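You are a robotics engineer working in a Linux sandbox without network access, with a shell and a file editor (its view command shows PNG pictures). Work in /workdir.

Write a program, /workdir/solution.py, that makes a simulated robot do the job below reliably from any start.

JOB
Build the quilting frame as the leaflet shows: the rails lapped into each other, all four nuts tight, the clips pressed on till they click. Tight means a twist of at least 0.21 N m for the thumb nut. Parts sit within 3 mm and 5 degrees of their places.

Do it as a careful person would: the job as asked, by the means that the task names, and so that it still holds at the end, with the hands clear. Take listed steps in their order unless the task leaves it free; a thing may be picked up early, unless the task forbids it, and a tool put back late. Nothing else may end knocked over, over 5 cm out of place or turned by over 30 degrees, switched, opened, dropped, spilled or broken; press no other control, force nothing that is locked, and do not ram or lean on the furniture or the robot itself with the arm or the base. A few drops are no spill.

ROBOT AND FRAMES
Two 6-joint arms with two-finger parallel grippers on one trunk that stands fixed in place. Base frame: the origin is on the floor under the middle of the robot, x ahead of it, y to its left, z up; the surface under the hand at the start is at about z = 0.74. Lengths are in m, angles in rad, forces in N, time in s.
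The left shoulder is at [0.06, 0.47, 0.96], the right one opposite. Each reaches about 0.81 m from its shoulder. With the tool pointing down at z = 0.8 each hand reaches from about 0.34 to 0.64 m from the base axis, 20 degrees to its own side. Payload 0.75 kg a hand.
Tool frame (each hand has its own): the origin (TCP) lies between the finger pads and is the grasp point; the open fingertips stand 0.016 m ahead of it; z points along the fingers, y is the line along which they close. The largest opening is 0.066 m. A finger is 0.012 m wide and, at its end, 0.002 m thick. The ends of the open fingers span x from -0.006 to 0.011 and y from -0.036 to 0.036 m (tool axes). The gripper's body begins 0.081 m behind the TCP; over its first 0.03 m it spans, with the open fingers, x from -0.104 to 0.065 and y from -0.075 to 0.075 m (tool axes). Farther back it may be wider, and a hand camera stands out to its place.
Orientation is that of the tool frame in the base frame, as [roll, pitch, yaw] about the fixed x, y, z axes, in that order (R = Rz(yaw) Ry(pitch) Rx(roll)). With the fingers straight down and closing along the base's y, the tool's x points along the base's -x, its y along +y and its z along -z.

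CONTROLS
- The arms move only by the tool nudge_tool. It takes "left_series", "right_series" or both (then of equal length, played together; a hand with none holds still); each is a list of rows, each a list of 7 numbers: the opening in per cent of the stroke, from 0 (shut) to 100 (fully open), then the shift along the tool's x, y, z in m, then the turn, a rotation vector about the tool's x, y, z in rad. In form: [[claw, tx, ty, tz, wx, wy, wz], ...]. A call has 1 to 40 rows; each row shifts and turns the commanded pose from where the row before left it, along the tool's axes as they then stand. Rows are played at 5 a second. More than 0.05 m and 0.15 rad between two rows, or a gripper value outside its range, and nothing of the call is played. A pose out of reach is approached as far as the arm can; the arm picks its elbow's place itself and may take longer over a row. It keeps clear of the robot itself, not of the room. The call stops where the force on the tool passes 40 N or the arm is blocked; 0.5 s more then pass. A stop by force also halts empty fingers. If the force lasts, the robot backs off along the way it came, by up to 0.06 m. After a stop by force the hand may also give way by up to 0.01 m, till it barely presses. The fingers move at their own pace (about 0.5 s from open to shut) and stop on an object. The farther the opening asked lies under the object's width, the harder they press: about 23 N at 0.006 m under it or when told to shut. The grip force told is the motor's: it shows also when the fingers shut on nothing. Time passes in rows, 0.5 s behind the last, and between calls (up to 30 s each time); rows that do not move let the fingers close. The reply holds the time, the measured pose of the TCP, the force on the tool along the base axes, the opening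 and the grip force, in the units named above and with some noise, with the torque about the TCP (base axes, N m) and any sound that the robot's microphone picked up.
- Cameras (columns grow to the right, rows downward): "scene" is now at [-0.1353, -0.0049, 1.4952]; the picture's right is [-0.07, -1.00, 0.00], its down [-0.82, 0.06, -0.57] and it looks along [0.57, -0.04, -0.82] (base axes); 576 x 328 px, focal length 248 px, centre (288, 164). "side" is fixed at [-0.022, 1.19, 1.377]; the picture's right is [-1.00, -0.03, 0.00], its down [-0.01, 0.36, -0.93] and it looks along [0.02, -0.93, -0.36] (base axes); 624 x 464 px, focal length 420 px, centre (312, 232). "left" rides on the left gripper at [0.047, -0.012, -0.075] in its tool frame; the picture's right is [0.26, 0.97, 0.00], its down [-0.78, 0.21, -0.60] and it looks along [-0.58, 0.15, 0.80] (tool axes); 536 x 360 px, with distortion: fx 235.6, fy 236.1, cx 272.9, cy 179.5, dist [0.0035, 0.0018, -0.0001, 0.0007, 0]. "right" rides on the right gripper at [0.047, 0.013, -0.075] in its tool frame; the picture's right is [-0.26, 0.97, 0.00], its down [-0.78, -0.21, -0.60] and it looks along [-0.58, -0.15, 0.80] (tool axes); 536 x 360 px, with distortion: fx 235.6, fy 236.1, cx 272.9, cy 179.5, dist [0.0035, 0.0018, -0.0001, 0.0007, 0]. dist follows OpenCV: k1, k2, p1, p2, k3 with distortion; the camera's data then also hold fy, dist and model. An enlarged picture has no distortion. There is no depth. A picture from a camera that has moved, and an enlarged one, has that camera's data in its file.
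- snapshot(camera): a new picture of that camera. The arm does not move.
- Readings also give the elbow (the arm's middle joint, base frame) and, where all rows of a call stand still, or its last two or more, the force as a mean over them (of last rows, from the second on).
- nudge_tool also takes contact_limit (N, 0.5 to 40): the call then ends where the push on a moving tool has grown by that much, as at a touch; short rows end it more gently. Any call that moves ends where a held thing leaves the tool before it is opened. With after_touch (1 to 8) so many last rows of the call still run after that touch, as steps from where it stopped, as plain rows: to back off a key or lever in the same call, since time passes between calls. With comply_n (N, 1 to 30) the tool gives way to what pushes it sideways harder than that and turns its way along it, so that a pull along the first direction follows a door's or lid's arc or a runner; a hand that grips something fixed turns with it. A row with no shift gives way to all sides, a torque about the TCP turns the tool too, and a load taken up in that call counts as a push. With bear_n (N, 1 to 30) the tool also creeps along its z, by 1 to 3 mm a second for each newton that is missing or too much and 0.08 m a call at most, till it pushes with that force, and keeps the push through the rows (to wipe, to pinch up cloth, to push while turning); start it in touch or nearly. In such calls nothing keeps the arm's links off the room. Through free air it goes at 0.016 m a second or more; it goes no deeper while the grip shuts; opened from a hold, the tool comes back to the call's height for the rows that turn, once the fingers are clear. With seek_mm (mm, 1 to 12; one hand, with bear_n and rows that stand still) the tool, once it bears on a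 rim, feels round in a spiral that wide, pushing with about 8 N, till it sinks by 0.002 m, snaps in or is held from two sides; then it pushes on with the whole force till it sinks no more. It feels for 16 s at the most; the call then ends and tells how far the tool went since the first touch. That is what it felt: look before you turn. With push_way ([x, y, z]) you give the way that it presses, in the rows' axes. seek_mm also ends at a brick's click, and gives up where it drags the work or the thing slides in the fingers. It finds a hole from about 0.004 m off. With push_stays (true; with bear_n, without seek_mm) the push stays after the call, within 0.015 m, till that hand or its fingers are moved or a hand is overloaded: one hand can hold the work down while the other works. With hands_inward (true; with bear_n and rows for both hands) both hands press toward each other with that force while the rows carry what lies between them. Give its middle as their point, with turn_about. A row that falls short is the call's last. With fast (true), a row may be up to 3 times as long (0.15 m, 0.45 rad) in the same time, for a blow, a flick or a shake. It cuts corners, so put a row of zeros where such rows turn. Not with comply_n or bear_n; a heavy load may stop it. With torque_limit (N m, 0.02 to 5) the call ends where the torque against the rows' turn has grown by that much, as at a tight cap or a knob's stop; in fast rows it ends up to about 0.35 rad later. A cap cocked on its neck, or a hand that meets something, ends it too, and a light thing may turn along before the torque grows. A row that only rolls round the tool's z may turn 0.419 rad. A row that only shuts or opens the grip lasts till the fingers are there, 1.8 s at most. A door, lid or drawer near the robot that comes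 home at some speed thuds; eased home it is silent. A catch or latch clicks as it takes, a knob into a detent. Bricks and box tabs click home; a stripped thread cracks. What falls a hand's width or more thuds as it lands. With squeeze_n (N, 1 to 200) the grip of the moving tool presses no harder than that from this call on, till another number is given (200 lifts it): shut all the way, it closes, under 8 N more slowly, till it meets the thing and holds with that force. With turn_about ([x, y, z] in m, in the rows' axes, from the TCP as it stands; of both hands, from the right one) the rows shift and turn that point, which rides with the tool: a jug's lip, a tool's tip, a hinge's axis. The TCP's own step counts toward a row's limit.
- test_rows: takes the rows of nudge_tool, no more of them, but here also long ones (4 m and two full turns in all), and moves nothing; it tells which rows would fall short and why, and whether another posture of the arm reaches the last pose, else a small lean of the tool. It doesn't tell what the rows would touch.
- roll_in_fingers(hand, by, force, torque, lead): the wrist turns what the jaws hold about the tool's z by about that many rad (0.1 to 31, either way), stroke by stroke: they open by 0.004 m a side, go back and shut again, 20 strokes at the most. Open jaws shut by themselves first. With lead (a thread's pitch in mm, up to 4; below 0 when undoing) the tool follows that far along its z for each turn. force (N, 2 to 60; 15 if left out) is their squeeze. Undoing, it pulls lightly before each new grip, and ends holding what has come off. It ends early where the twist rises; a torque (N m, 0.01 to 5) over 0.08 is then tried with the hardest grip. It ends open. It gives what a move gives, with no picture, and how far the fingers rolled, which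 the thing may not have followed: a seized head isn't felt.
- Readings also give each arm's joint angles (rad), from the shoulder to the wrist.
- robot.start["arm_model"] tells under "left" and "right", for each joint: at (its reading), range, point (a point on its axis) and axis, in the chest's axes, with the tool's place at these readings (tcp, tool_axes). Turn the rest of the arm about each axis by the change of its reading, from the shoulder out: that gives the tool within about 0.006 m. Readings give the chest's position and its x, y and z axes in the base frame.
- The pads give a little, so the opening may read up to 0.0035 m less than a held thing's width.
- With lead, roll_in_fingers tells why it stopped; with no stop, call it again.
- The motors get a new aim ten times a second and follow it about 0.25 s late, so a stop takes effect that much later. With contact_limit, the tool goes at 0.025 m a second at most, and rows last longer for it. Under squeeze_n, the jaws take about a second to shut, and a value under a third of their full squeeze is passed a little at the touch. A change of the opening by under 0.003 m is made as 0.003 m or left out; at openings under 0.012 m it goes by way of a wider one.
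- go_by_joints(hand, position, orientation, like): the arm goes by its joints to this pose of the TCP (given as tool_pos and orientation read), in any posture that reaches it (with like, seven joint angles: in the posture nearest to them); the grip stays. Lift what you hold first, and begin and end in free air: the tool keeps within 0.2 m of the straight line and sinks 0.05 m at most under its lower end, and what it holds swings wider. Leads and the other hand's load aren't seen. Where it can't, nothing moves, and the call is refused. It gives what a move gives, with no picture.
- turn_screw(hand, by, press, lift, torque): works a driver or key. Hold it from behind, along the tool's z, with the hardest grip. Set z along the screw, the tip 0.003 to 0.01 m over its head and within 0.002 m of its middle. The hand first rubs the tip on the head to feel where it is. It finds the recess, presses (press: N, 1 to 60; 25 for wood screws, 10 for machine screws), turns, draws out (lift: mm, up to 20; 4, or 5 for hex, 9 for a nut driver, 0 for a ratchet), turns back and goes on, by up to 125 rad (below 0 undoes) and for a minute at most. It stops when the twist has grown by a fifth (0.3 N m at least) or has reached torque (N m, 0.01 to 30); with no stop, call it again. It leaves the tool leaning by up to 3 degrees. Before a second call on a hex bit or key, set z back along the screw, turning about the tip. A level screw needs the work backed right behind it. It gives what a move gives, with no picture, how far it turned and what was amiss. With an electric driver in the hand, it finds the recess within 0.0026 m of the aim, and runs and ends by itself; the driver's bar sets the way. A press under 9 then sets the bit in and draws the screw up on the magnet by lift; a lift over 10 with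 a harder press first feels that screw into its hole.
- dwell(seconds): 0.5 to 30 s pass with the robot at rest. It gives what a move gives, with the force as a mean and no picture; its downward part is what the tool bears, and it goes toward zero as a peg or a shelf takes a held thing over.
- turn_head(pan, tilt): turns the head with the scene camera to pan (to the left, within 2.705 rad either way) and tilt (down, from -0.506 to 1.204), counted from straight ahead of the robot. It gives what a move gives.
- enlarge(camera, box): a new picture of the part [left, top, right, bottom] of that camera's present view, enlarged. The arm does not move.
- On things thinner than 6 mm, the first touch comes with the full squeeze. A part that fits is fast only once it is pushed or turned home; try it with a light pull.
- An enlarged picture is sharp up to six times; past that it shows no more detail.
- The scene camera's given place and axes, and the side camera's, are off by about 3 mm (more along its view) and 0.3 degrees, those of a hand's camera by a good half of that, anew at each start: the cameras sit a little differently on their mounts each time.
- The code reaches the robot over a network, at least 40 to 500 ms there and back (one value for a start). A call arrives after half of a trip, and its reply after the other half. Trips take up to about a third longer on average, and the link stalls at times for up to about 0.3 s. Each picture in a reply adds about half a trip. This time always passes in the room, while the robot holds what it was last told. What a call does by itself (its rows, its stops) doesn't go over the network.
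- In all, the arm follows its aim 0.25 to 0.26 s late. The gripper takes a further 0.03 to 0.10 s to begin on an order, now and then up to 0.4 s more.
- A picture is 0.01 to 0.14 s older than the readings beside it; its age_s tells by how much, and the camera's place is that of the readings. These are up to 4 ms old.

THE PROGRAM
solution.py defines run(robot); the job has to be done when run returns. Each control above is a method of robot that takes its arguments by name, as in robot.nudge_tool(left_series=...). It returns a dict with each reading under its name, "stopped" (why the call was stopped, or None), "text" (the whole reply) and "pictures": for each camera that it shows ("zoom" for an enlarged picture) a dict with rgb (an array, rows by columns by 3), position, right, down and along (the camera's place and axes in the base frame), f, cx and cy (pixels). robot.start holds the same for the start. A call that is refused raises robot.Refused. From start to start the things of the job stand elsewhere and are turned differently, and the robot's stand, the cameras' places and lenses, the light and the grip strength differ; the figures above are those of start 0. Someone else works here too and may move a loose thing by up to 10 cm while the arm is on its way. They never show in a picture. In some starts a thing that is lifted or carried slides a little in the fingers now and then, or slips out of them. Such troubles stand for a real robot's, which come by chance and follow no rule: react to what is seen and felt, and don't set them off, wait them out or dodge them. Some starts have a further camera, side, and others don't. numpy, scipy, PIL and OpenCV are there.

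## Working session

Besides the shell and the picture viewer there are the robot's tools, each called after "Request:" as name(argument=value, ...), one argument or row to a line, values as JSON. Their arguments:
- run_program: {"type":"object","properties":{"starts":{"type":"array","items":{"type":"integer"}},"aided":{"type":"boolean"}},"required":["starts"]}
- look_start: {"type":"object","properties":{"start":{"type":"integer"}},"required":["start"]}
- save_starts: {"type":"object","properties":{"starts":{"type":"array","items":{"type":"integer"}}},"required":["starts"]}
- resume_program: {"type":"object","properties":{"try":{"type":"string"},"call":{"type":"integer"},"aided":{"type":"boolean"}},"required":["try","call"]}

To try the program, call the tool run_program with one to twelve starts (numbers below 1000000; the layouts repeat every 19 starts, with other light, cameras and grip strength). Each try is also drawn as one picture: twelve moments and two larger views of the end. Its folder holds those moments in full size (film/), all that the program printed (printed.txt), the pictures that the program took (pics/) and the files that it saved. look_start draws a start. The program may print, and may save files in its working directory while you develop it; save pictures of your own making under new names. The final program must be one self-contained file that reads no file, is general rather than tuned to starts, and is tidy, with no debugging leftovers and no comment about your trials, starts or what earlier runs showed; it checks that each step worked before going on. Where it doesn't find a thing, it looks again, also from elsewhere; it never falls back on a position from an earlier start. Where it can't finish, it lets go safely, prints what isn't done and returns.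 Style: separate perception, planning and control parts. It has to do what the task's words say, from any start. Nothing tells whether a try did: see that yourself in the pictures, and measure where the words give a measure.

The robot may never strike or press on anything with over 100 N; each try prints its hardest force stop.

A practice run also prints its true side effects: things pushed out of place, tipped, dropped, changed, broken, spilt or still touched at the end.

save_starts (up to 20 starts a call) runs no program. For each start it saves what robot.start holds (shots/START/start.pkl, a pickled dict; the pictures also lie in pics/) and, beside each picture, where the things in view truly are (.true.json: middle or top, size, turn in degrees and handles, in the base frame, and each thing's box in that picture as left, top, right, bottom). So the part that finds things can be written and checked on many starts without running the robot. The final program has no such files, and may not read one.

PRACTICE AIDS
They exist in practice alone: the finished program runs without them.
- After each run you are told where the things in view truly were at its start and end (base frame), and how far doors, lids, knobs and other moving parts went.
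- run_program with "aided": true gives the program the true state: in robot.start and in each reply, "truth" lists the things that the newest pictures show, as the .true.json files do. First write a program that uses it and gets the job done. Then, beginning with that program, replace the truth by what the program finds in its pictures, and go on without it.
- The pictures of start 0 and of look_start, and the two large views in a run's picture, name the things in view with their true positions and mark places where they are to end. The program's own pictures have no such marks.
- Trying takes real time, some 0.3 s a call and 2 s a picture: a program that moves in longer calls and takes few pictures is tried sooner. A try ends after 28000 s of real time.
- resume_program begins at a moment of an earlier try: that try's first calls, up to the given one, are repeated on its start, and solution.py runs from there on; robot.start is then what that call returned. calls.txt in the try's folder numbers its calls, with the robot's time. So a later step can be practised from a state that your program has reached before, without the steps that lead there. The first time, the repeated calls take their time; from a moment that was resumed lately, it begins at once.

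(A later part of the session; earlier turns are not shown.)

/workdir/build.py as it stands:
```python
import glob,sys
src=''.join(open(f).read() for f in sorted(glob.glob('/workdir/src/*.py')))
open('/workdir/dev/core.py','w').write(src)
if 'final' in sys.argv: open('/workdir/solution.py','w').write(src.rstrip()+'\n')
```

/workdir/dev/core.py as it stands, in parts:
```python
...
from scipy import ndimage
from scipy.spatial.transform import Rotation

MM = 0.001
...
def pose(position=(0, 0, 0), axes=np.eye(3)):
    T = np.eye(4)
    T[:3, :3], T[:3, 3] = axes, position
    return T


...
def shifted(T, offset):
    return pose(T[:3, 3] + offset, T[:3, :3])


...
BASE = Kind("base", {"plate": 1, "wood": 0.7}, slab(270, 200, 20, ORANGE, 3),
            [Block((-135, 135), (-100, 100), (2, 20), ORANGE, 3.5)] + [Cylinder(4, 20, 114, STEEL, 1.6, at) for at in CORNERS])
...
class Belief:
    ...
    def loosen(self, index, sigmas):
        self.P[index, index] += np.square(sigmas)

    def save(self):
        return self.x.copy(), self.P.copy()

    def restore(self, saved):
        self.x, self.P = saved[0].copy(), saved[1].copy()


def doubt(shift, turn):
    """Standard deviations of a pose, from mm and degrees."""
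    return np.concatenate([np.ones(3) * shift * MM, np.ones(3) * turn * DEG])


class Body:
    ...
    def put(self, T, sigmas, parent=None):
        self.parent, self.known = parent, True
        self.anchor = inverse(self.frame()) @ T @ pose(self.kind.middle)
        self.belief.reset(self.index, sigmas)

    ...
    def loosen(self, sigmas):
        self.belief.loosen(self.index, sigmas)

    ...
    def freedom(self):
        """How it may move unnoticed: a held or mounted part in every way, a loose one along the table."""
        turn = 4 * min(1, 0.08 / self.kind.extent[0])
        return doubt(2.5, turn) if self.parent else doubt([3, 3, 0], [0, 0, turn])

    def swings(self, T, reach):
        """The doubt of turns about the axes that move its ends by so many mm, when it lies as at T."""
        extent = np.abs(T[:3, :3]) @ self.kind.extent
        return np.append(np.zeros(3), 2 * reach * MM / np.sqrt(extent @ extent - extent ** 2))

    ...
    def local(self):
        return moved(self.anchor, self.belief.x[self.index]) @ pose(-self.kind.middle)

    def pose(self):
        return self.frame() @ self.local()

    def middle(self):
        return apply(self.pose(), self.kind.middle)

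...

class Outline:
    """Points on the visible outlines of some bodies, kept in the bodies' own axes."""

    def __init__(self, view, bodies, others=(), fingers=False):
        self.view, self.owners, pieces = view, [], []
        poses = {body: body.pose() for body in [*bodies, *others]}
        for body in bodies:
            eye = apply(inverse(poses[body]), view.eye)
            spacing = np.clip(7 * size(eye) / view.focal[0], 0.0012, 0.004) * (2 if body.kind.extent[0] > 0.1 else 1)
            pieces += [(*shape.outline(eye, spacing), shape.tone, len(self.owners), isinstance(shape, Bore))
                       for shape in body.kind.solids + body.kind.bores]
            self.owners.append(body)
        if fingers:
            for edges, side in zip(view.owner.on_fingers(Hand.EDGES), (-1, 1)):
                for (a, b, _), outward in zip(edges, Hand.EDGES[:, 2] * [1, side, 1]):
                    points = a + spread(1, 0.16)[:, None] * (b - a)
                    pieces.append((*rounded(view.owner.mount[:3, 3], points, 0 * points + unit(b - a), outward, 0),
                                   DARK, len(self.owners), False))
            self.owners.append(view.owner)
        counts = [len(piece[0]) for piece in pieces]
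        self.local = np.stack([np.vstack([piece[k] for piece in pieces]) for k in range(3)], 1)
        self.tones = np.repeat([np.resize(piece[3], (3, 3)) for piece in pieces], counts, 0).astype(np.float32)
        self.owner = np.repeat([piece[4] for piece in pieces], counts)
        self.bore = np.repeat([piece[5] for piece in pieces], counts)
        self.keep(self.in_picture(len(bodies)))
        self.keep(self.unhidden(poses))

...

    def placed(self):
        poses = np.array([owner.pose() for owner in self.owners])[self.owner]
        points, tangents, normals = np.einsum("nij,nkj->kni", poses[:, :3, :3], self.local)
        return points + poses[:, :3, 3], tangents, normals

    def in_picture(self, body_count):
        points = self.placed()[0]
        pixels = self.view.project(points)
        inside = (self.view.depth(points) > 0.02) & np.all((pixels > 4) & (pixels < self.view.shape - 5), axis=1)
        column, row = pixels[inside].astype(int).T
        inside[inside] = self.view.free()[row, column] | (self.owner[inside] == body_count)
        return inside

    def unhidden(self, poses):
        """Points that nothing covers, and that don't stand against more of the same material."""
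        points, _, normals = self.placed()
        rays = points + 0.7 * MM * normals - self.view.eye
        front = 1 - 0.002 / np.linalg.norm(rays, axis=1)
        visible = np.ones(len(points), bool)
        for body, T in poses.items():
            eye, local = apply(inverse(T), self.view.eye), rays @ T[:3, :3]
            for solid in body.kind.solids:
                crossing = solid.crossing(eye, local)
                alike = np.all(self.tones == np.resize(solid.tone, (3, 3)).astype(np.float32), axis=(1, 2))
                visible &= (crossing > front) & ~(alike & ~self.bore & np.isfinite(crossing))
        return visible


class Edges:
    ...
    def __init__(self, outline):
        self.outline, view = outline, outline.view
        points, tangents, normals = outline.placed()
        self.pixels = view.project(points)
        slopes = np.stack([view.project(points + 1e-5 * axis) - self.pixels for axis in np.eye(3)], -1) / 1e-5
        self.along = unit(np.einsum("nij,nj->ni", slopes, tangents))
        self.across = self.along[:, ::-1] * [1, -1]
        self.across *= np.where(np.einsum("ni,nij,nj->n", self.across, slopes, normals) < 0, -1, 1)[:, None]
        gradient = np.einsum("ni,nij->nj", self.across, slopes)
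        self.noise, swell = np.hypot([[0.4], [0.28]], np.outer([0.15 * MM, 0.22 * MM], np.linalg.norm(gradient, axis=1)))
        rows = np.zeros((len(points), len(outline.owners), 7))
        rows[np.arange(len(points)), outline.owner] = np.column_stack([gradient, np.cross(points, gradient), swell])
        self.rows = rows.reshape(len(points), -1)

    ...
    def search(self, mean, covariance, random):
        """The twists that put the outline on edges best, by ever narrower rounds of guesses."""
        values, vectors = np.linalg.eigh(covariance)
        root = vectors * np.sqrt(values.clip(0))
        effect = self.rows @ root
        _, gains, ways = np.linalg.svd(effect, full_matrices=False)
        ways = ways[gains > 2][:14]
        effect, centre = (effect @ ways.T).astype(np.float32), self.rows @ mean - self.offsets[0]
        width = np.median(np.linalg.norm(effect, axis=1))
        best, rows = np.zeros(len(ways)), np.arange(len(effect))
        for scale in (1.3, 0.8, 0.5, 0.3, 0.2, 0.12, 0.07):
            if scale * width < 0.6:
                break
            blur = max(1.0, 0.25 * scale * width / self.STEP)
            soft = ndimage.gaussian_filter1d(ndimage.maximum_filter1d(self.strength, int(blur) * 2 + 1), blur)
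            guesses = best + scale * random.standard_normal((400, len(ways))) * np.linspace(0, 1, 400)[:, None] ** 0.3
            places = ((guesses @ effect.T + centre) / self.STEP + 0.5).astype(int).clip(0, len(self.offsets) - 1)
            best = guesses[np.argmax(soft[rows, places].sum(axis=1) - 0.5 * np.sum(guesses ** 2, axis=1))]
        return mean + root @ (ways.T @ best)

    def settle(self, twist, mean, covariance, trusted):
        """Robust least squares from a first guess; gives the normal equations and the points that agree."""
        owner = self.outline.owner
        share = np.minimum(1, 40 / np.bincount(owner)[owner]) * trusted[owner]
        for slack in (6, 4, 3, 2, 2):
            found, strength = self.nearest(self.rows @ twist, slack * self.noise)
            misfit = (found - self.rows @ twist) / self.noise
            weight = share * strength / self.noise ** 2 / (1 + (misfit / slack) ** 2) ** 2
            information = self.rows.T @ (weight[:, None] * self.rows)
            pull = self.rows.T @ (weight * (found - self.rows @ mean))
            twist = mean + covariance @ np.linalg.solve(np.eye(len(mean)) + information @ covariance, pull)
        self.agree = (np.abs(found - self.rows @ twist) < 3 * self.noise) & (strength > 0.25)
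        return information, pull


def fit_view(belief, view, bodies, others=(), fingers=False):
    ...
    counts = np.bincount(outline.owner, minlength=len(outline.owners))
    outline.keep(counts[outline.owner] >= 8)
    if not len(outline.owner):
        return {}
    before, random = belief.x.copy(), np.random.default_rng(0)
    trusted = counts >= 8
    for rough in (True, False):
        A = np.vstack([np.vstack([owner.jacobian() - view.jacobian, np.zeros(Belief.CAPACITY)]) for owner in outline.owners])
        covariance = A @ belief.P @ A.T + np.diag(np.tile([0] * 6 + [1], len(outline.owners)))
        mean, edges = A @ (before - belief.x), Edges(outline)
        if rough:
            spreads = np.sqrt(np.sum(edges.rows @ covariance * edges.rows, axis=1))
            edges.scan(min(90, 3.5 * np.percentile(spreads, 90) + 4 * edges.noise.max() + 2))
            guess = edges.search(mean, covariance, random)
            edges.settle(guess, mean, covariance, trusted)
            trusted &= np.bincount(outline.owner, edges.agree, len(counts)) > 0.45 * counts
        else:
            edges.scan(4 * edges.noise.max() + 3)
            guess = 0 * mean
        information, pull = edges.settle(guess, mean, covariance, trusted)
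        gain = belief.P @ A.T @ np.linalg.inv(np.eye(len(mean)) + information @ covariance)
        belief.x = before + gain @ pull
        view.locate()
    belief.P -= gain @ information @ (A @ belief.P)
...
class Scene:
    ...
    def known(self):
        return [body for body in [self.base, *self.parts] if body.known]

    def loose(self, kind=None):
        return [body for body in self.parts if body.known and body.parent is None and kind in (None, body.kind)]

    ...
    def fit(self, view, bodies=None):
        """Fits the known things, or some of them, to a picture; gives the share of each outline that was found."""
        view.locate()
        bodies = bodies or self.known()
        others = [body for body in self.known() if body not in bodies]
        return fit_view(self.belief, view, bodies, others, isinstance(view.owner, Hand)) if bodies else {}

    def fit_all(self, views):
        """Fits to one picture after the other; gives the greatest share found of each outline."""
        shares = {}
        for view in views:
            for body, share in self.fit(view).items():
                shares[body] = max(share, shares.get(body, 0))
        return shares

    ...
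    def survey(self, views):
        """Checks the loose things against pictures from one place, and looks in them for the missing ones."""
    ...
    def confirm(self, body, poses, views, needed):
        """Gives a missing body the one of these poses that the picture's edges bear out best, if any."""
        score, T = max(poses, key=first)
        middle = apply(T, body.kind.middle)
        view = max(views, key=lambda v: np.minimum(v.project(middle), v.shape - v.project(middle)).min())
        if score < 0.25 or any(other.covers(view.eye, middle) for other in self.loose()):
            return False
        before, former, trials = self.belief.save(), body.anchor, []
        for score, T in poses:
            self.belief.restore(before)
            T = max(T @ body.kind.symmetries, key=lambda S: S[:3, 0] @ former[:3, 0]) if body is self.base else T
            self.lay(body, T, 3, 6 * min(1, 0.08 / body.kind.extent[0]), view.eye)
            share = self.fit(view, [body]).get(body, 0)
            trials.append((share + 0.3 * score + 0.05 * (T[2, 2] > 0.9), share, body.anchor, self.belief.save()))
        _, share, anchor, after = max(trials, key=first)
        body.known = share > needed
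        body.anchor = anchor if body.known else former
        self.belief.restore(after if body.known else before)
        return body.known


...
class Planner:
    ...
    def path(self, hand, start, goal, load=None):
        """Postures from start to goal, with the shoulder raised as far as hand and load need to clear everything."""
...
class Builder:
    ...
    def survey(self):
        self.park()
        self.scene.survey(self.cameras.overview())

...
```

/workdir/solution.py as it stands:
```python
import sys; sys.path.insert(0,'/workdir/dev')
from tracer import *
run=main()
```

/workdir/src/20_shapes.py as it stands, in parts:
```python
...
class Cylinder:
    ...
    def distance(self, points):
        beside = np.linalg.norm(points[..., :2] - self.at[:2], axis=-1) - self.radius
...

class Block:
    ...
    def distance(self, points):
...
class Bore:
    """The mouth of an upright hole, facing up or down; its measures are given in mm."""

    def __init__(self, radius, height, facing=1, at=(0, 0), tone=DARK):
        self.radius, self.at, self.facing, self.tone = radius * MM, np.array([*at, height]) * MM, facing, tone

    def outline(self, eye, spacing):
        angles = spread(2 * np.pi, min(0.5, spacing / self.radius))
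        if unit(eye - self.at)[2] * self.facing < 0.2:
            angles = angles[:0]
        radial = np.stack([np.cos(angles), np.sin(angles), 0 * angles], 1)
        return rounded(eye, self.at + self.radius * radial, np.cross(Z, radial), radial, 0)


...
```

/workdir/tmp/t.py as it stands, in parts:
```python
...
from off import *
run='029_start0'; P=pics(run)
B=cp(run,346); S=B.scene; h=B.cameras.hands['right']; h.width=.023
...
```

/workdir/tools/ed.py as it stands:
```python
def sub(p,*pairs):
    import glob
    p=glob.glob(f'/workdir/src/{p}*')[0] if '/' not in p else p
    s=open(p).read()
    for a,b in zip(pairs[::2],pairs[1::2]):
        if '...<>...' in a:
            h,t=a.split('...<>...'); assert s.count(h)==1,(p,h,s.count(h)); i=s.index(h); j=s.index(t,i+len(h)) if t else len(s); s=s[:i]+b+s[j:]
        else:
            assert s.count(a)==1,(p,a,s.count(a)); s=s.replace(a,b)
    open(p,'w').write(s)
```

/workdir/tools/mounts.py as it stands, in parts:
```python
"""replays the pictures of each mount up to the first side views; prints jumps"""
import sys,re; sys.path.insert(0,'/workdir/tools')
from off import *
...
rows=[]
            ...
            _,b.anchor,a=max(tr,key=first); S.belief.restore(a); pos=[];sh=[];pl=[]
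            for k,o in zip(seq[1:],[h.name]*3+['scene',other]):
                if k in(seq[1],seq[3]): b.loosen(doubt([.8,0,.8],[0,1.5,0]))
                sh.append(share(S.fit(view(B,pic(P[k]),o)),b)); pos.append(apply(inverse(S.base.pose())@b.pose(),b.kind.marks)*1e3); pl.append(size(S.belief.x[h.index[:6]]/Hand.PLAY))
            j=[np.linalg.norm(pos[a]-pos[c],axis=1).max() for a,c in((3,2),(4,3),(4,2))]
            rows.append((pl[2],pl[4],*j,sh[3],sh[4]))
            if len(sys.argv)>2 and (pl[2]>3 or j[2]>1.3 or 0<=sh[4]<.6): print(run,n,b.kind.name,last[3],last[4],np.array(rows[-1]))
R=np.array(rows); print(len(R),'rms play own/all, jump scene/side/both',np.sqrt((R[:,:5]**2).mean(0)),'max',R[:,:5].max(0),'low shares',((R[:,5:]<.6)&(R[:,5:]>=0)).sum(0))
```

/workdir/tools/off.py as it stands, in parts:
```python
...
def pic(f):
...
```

```bash
cd /workdir; cat > tmp/e.py <<'EOF'
import sys; sys.path.insert(0,'/workdir/tools')
from ed import sub
sub('20_','''    """The mouth of an upright hole, facing up or down; its measures are given in mm."""
''','''    """The mouth of an upright hole, facing up or down; its measures are given in mm."""

    bevel = 0
''')
sub('35_',
'class Outline:','''class Evidence:
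    """How much of each body's outline was looked for in pictures, and how much of it was found."""

    def __init__(self):
        self.sought, self.found = collections.Counter(), collections.Counter()

    def add(self, other):
        self.sought.update(other.sought)
        self.found.update(other.found)

    def share(self, body, unseen=0):
        """The share that was found of a body with all that it bears."""
        group = [part for part in self.sought if body in (part, part.parent)]
        return sum(self.found[part] for part in group) / sum(self.sought[part] for part in group) if group else unseen


class Outline:''',
'len(self.owners), isinstance(shape, Bore))','len(self.owners), shape.bevel)',
'DARK, len(self.owners), False))','DARK, len(self.owners), MM))',
'        self.owner = np.repeat(...<>...    def placed',
'''        self.owner, self.bevel = (np.repeat([piece[k] for piece in pieces], counts) for k in (4, 5))
        self.keep(self.in_picture(len(bodies)))
        self.keep(self.unhidden(poses))
        self.keep(self.sum()[self.owner] >= 8)

    def keep(self, chosen):
        self.local, self.tones, self.owner, self.bevel = (a[chosen] for a in (self.local, self.tones, self.owner, self.bevel))

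    def sum(self, values=None):
        return np.bincount(self.owner, values, len(self.owners))

    def weights(self):
        """What each point is worth: those along one straight edge err alike."""
        points, tangents = self.local[:, 0], self.local[:, 1]
        edge = np.cumsum(np.linalg.norm(np.cross(points - np.roll(points, 1, 0), tangents), axis=1) > 1e-6)
        return np.minimum(1, 3 / np.bincount(edge)[edge])

''',
'alike & ~self.bore &','alike & (self.bevel > 0) &',
'''        self.noise, swell = np.hypot([[0.4], [0.28]], np.outer([0.15 * MM, 0.22 * MM], np.linalg.norm(gradient, axis=1)))
''','''        scale, self.weights = np.linalg.norm(gradient, axis=1), outline.weights()
        self.noise, swell = np.hypot(0.4, (0.1 * MM + 0.15 * outline.bevel) * scale), np.hypot(0.28, 0.22 * MM * scale)
''',
'''        _, gains, ways = np.linalg.svd(effect, full_matrices=False)
        ways = ways[gains > 2][:14]
''','''        gains, ways = np.linalg.eigh(effect.T @ effect)
        ways = ways.T[gains > 4][-14:]
''',
'soft[rows, places].sum(axis=1) - 0.5','soft[rows, places] @ self.weights - 0.5',
'''share = np.minimum(1, 40 / np.bincount(owner)[owner]) * trusted[owner]''','''share = self.weights * np.minimum(1, 30 / self.outline.sum(self.weights)[owner]) * trusted[owner]''',
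'''    """Corrects the belief by...<>...    for rough''','''    """Corrects the belief by the bodies' outlines in a picture; gives the evidence for them."""
    outline, evidence = Outline(view, bodies, others, fingers), Evidence()
    if not len(outline.owner):
        return evidence
    before, random = belief.x.copy(), np.random.default_rng(0)
    worth = np.sqrt(outline.weights())
    sought = outline.sum(worth)
    trusted = sought > 0
''',
'np.bincount(outline.owner, edges.agree, len(counts)) > 0.45 * counts','outline.sum(worth * edges.agree) > 0.45 * sought',
'    found = np.bincount(...<>...','''    for body, amount, found in zip(bodies, sought, outline.sum(worth * edges.agree)):
        if amount:
            evidence.sought[body], evidence.found[body] = amount, found
    return evidence
''')
sub('42_',
'''gives the share of each outline that was found."""''','''gives the evidence."""''',
'if bodies else {}','if bodies else Evidence()',
'''        """Fits to one picture after...<>...    def find_on_base''','''        evidence = Evidence()
        for view in views:
            evidence.add(self.fit(view))
        return evidence

''')
sub('/workdir/tools/mounts.py',"np.array(rows[-1]))","np.array(rows[-1])[[0,1,5,6]],*[(pos[k+1]-pos[k]).ravel().round(1) for k in(2,3)])")
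EOF
python3 tmp/e.py && python3 build.py && python3 tools/mounts.py 029 v | sed 's/029_start//; s/  */ /g'
```

```text
0 256 long rail right -12 [0.52 0.55 0.61 0.59] [-2.3 -0.3 -0.8 -2.3 0. -0. ] [ 0.4 -0. -0.3 0.4 0. -0.1]
0 317 long rail left 35 [1.11 1.68 0.69 0.32] [ 1.8 1.3 -0.1 1.9 0.3 -0.4] [ 0. 0. 0. 0. -0. 0.]
0 383 short rail right 35 [0.19 1.16 0.49 0.74] [-0.3 3.2 0.4 -0.2 3.2 -1. ] [-0.2 -0. 0.7 -0.3 -0. -0.1]
0 464 short rail right 35 [0.5 1.76 1. 0.97] [ 0.2 -1.3 0.8 0.4 -1.3 0.3] [-0. 0. -0.5 0.1 0. -0.4]
0 606 short rail right 35 [0.4 1.49 0.32 0.71] [ 0. -0. 0. 0. -0. 0.] [-0.9 0.9 1.5 -1.4 0.9 -0.4]
0 887 short rail right 20 [0.64 1.08 1. 1. ] [ 0.1 1.1 0.2 0.1 1.1 -0.2] [ 0. 0. -0.1 0.2 0. -0.3]
1 153 leg right 10 [0.95 1.08 0.79 1. ] [-0.5 -0.4 1.2] [-0.3 -0. 0.7]
1 186 leg right 0 [1.51 1.65 0.93 1. ] [-0.2 -0.4 0.6] [-0.3 0. 0.6]
10 319 short rail right 20 [0.94 1.28 0.96 0.98] [ 0. -0.6 0.4 -0. -0.6 -0.2] [-0.3 -1.2 -1.5 -0.2 -1.2 -0.9]
10 372 short rail left 10 [0.27 1.46 1. 1. ] [-0.2 -1.5 1.2 -0.2 -1.5 -0.5] [ 0.2 -1.5 -1.9 0.4 -1.5 -1.7]
10 471 short rail left 10 [0.76 2.08 1. 1. ] [-0.7 -2.3 1.3 -0.4 -2.3 -1.1] [ 0.3 -2. -2.4 0.2 -2. -1.7]
10 593 short rail left 10 [0.93 2.3 1. 0.98] [-0.1 -1.3 1. -0.3 -1.3 -0.3] [ 0.4 -2.5 -3.1 0.7 -2.5 -2.7]
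10 634 washer right 46 [ 1.39 1.52 -1. 1. ] [ 0. -0. 0.] [-1.7 0.8 0.6]
10 768 thumb nut right 46 [0.47 0.99 1. 0.93] [ 0.8 -0.1 -0.2] [ 0.8 -0.3 -0.5]
10 956 thumb nut right 28 [ 1.68 1.71 -1. 0.24] [ 0. -0. -0.] [ 0. -0. -0.]
10 1492 clip right 28 [1.2 1.61 1. 0.72] [ 1. 0.1 -0.8 1. 0. -0.6] [ 0.1 -0.1 -0.3 0.1 -0.1 -0.2]
10 1577 clip right 0 [0.71 1.45 0.91 1. ] [ 0. -0.2 -0.5 0.1 -0.2 -0.8] [ 0. -0.1 -0.4 -0. -0.1 -0.7]
16 85 leg right 56 [1.14 0.97 0.77 0.98] [-0.7 -1.9 0.5] [-0.8 -0.3 0.7]
16 142 leg right 28 [1.39 1.41 0.64 0.93] [-0.5 -0.4 0.8] [-0.1 -0.1 0.5]
2 157 leg right 0 [1.72 1.96 0.95 0.97] [ 0.1 0.3 -1.5] [ 0.2 0. -0.3]
2 274 long rail right 0 [0.94 1.04 1. 1. ] [-0.6 -0.1 -0.5 -0.6 0.1 0.3] [-0.8 0.3 1.6 -0.8 0.1 -0.2]
2 310 long rail left 10 [0.71 0.61 1. 0.62] [ 0. 0.2 -0.3 0. 0.1 -0.1] [ 0.8 -0.1 -1.1 0.8 -0. -0.8]
2 343 short rail left 41 [0.8 1.1 0.91 0.58] [-0.2 1.8 0.8 -0.6 1.7 -1.7] [-0.2 0.2 0.6 -0.5 0.2 0.4]
2 435 short rail left 10 [1.03 2.19 0.99 0.98] [-0.7 -2.9 -1.2 -0.3 -2.9 -1.7] [ 0.1 -0. -0.3 0. -0. -0.1]
2 656 thumb nut right 35 [ 2.16 2.02 -1. 0.5 ] [ 0. 0. -0.] [-0.4 -0.3 0.4]
2 1497 clip right -25 [2.17 1.93 0.91 0.97] [-0.1 -0.1 -1.5 -0.1 -0.1 -1.5] [-0.2 -0.1 0.4 -0.1 -0.1 -0. ]
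2 1538 clip right -12 [ 1.31 1.31 -1. 0.89] [-0. 0. 0. -0. 0. 0.] [ 0. -0. -1.1 0. -0.1 -1.4]
2 1580 clip right 0 [1.53 1.93 1. 0.86] [-0. 0.1 -0.7 -0. 0.1 -0.2] [ 0.1 0.6 -1.4 0. 0.6 -1.6]
4 86 leg right 46 [1.69 1.38 0.62 0.72] [-0.6 -0.5 0.4] [-0.5 -0.1 0.2]
4 238 long rail right 10 [1.89 1.87 0.4 0.16] [ 0. -0. -0. 0. 0. -0.] [-0. -0. 0. -0. 0. 0.]
4 271 long rail left 20 [0.54 0.61 0.59 0.42] [ 0.3 -0.1 0.3 0.3 -0. -0.1] [-0. 0. 0. -0. 0. 0.]
4 339 short rail right 46 [1.9 1.37 1. 1. ] [ 0.8 -1.1 1.1 1.1 -1.1 1.2] [ 0.5 0. -0.5 1. 0. -0.9]
4 544 short rail right 46 [1.24 1.03 1. 0.98] [ 0.4 -1.1 0.7 0.6 -1.1 0.7] [ 0.3 0. -0.6 0.8 0. -0.8]
4 886 washer right 10 [ 1.05 1.27 -1. 0.91] [-0. -0. -0.] [ 0.6 0.9 -1.5]
4 961 thumb nut right 41 [ 1.19 0.64 -1. 1. ] [ 0. 0. -0.] [ 1.1 0.7 -0.7]
78 rms play own/all, jump scene/side/both [1.3 1.45 1.07 1. 1.58] max [2.32 2.53 3.38 3.99 5.09] low shares [6 7]
```

```bash
cd /workdir; awk '$1>=578 && $1<=601' runs/029_start10/trace.txt | cut -c1-130; rm -f tmp/a.png; python3 tools/mont.py tmp/a.png 3 1 runs/029_start10/ov/{0598,0600}.jpg runs/029_start4/ov/{0240,0243,0245}.jpg runs/029_start0/ov/0324.jpg; awk '$1>=238 && $1<=246' runs/029_start4/trace.txt | cut -c1-130
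```

```text
 578  806   look sh9 | short rail4 [-0.5 -0.2  1.2 -0.5 -0.  -0. ] s-0.23
 578  806 == fill short rail@[110.   0.]
 578  806  approach short rail4  left tilt 10 at [558.1 327.4 759.6] up [ 0.2  0.3 57. ]
 580  810   look sh9 | short rail4 [-0.2  0.1  0.4 -0.3 -0.  -0. ] s-0.21
 582  811   look sh9 | short rail4 [-0.2  0.1 -0.1 -0.1 -0.1 -0. ] s-0.25
 584  813   look sh9 | short rail4 [-0.1  0.1  0.1 -0.  -0.1 -0. ] s-0.30
 586  815   settle: 1.17
 590  819   settle: 1.83
 593  822  look sh9 | short rail4 [ 0.1 -0.3  0.4 -0.4 -0.2  0.2] s-0.37
 593  822 pick: in hand [ 1.  -0.3 -0.1 -0.4 -0.1  0.2]
 593  822 mount short rail@[110.   0.] 
 595  828  look ba9 sh9 | short rail4 [ 0.1 -0.   0.7  0.  -0.5 -0. ] s-0.40 | base0 [-0. -0.  0.  0. -0. -0.] s0.03
 596  828  look sh9
 596  828  offsets [-0.1 -0.5 44.5 -0.1  0.1 44.3] F [-2.6, 3.3, -0.8]
 598  830  look ba9 sh9 | short rail4 [ 0.3 -0.   0.6  0.  -0.6 -0. ] s-0.37
 600  830  fit scene ba9 lo9 lo9 sh9 le9 le9 [-2.1  0.1  0.8  0.2  0.6 -0.1]
 600  830  fit right ba8 lo9 lo9 sh9 sh9 le4 le4 [-0.8  0.1  0.5 -0.1  0.2  0. ]
 238  484  look ba7 lo8 le6 | long rail1 [ 0.1 -0.2  0.3  0.9  1.7  0.4] s-0.07
 238  484 pick: in hand [-0.2 -0.2 -1.7  0.9  1.5  0.4]
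 238  484 mount long rail@[  0. -75.] 
 240  492  look ba8 lo8 le7 cl9 cl9 cl9 cl9 th9 th9 wa9 wa9 wa9 wa9 | long rail1 [ 0.3 -0.1  1.1 -0.3 -0.4 -0.1] s0.24 | base0 [ 0
 241  492  look lo9 cl9 cl9 cl9 cl9 th9 th9 wa9 wa9 wa9 wa9
 241  492  offsets [-3.1 -0.2 52.2 -3.1  0.7 53.6] F [-1.4, -0.7, 0.1]
 243  494  look ba9 lo8 le9 cl9 cl9 cl9 cl9 th9 wa9 wa9 wa9 wa9 | long rail1 [ 0.6 -0.   0.3 -0.1 -0.2 -0. ] s0.39
 245  494  fit scene ba9 lo9 le8 le9 le9 cl9 cl9 cl9 cl9 th9 th9 th9 wa9 wa9 wa9 wa9 [-0.8 -0.   0.8 -0.5 -0.1  0.1]
 245  494  fit left ba9 lo3 le9 le9 le9 cl9 cl9 cl9 cl9 th8 th9 th9 wa9 wa8 wa8 wa8 [-0. -0.  0. -0. -0. -0.]
```

View /workdir/tmp/a.png

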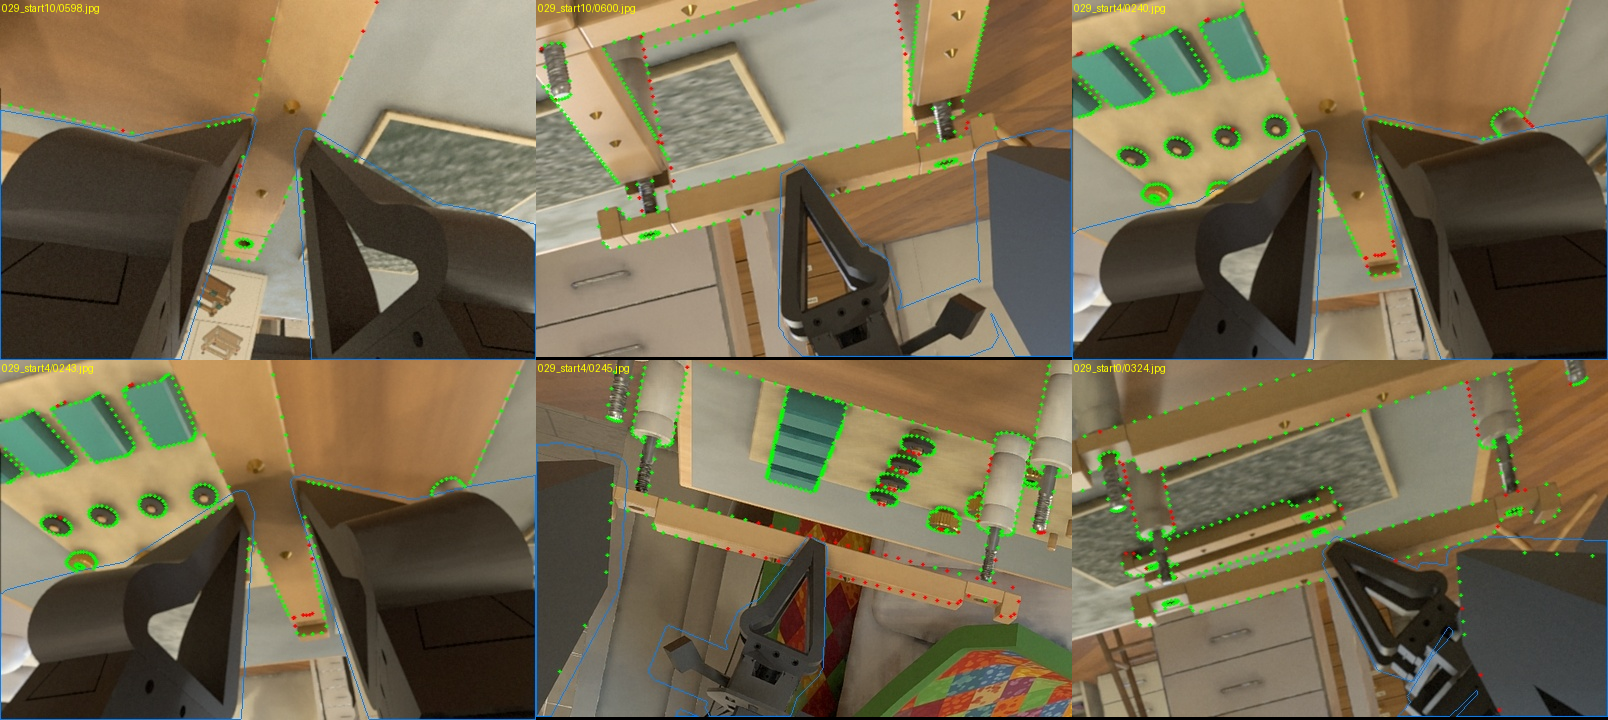

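```bash
cd /workdir; cat > tmp/e.py <<'EOF'
import sys; sys.path.insert(0,'/workdir/tools')
from ed import sub
sub('35_',
'''        covariance = A @ belief.P @ A.T + np.diag(np.tile([0] * 6 + [1], len(outline.owners)))
''','''        covariance = A @ belief.P @ A.T + outline.illusions()
''',
'''    def placed(self):''','''    def illusions(self):
        """The covariance of what only seems so in one picture: outlines swell, and a hand misjudges its load's distance."""
        blocks = [np.diag([0.0] * 6 + [1]) for _ in self.owners]
        for block, owner in zip(blocks, self.owners):
            if isinstance(owner, Body) and owner.parent is self.view.owner:
                block[:3, :3] = np.outer(*[0.04 * (owner.middle() - self.view.eye)] * 2)
        return block_diag(*blocks)

    def placed(self):''')
sub('00_','from scipy.spatial','from scipy.linalg import block_diag\nfrom scipy.spatial')
sub('30_','''        """How it may move unnoticed: a held or mounted part in every way, a loose one along the table."""
        turn = 4 * min(1, 0.08 / self.kind.extent[0])
        return doubt(2.5, turn) if self.parent else doubt([3, 3, 0], [0, 0, turn])''',
'''        """How it may move unnoticed: the base along the table, a part in every way."""
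        turn = 4 * min(1, 0.08 / self.kind.extent[0])
        if self.kind is BASE:
            return doubt([3, 3, 0], [0, 0, turn])
        return doubt(2.5 if self.parent else [3, 3, 1], turn)''')
sub('42_',
'''            body.put(self.base.pose() @ shifted(place...<>...    def find_furniture''',
'''            body.put(self.base.pose() @ shifted(place, Z * rise), doubt(0.8, 0) + body.swings(place, 1), self.base)
            trials.append((self.fit_all(views).share(body), body.anchor, self.belief.save()))
            if trials[-1][0] > 0.75:
                break
        share, body.anchor, after = max(trials, key=first)
        self.belief.restore(after)
        return share > 0.55

    def track(self, view, watched):
        """Like fit, but a watched body that isn't where it should be is sought in ever wider surroundings."""
        before = self.belief.save()
        evidence, after = self.fit(view), self.belief.save()
        for body, scale in itertools.product(watched, (1, 3)):
            if evidence.share(body, 1) < 0.7:
                self.belief.restore(before)
                body.loosen(scale * body.freedom())
                loosened, trial = self.belief.save(), self.fit(view)
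                if trial.share(body) > max(0.55, evidence.share(body) + 0.15) and trial.amount(body) > 6 + 2 * scale:
                    evidence, before, after = trial, loosened, self.belief.save()
        self.belief.restore(after)
        return evidence

''',
'    def survey(self...<>...    def search',
'''    def check(self, views):
        """Forgets the places of the loose things that these pictures don't bear out."""
        evidence = self.fit_all(views)
        for body in self.loose():
            body.known = evidence.share(body, 1) > 0.55
        self.base.known = evidence.share(self.base) > 0.65

''',
'share = self.fit(view, [body]).get(body, 0)','share = self.fit(view, [body, *(part for part in self.known() if part.parent is body)]).share(body)',
'''        return [body for body in [self.base, *self.parts] if body.known]''',
'''        return [body for body in [self.base, *self.parts] if body.known and (self.base.known or body.parent is not self.base)]''')
sub('35_','''    def share(self, body...<>...class Outline''','''    def amount(self, body):
        """How much was found of a body with all that it bears."""
        return sum(found for part, found in self.found.items() if body in (part, part.parent))

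    def share(self, body, unseen=0):
        sought = sum(sought for part, sought in self.sought.items() if body in (part, part.parent))
        return self.amount(body) / sought if sought else unseen


''')
sub('/workdir/tools/mounts.py',"zip(seq[1:],[h.name]*3+['scene',other])","zip(seq[1:4]+[seq[5],seq[4]],[h.name]*3+[other,'scene'])",
"if k in(seq[1],seq[3]): b.loosen(doubt([.8,0,.8],[0,1.5,0]))","if k in(seq[1],seq[3],seq[5]): b.loosen(doubt([.6,.15,.6],[.4,1.2,.2]))",
"S.fit(view(B,pic(P[k]),o))","S.track(view(B,pic(P[k]),o),[b])","pl[2]>3 or j[2]>1.3 or 0<=sh[4]<.6","j[1]>1 or 0<=sh[4]<.6 or 0<=sh[3]<.6","scene/side/both","side/scene/both")
EOF
python3 tmp/e.py && python3 build.py && python3 tools/mounts.py 029 v | sed 's/029_start//; s/  */ /g'
```

```text
0 256 long rail right -12 [0.54 0.51 0.67 0.61] [ 0.9 -0.1 -3.1 1. 0. 1.2] [-1.6 -1. -0.3 -1.6 0.7 0.5]
0 317 long rail left 35 [1.1 1.09 0.38 0.72] [ 0. -0. -0. 0. -0. -0.] [ 0.1 0.5 2.4 0.1 -0.5 -2. ]
0 464 short rail right 35 [0.5 0.89 0.98 0.92] [ 0.2 -0. 0.5 0.2 -0. -0.4] [ 0. -0.9 0.1 0.5 -0.9 -0.1]
0 606 short rail right 35 [0.4 0.41 0.84 0.34] [ 8.7 0.1 -6.6 -2.6 -0.7 -0.1] [ 0. -0. -0. 0. -0. -0.]
1 90 leg right 35 [1.25 1.17 0.97 0.54] [-1.1 -1. 1.2] [ 0. -0.1 0. ]
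10 471 short rail left 10 [0.76 0.77 1. 0.96] [ 1.7 -4.4 -1.8 2.2 -4.4 -3.7] [-2. 0. 0.3 -1.4 0. 0.4]
2 122 leg right 10 [1.07 1.19 0.83 0.57] [ 1.1 0.4 -1.4] [-0. -0.1 -0.1]
2 435 short rail left 10 [1.05 1.41 0.98 0.99] [-0.6 -1.2 -0.2 -0.6 -1.2 -0.8] [-0.2 -1.5 0.3 0.1 -1.5 0.4]
4 238 long rail right 10 [1.89 1.88 0.12 0.4 ] [-0. -0. 0. -0. -0. 0.] [ 0. -0. 0. 0. 0. -0.]
4 271 long rail left 20 [0.54 0.53 0.35 0.62] [-0. -0. 0. -0. 0. 0.] [ 0.8 -0.1 1.7 0.8 0.1 -1.2]
4 339 short rail right 46 [1.87 1.23 1. 1. ] [1. 1.1 1.2 1.7 1.1 0.5] [ 0.1 -2.1 -0.2 0.4 -2.1 -0.3]
4 544 short rail right 46 [1.24 0.67 0.98 1. ] [0.5 1. 0.4 0.9 1. 0.2] [ 0.3 -2. -0.4 0.5 -2. -0.4]
4 722 short rail left 20 [1.14 1.24 0.94 1. ] [-0.8 -0.3 1.1 0.1 -0.3 -0.2] [-0. -1.2 0.3 0.1 -1.2 0.4]
78 rms play own/all, jump side/scene/both [1.3 1.31 2.09 0.69 2.15] max [ 2.31 2.58 10.93 2.49 10.94] low shares [3 4]
```

```bash
cd /workdir && wc -l src/*.py dev/tracer.py tools/*.py
```

```text
   108 src/00_head.py
    48 src/10_kin.py
   189 src/20_shapes.py
   271 src/30_belief.py
   204 src/35_fit.py
   113 src/38_overview.py
    36 src/40_scene.py
   146 src/42_world.py
   319 src/50_plan.py
   129 src/60_arm.py
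   424 src/70_build.py
   113 dev/tracer.py
    10 tools/ed.py
    13 tools/gates.py
     9 tools/layouts.py
    15 tools/mont.py
    28 tools/mounts.py
    23 tools/off.py
    19 tools/res.py
  2217 total
```

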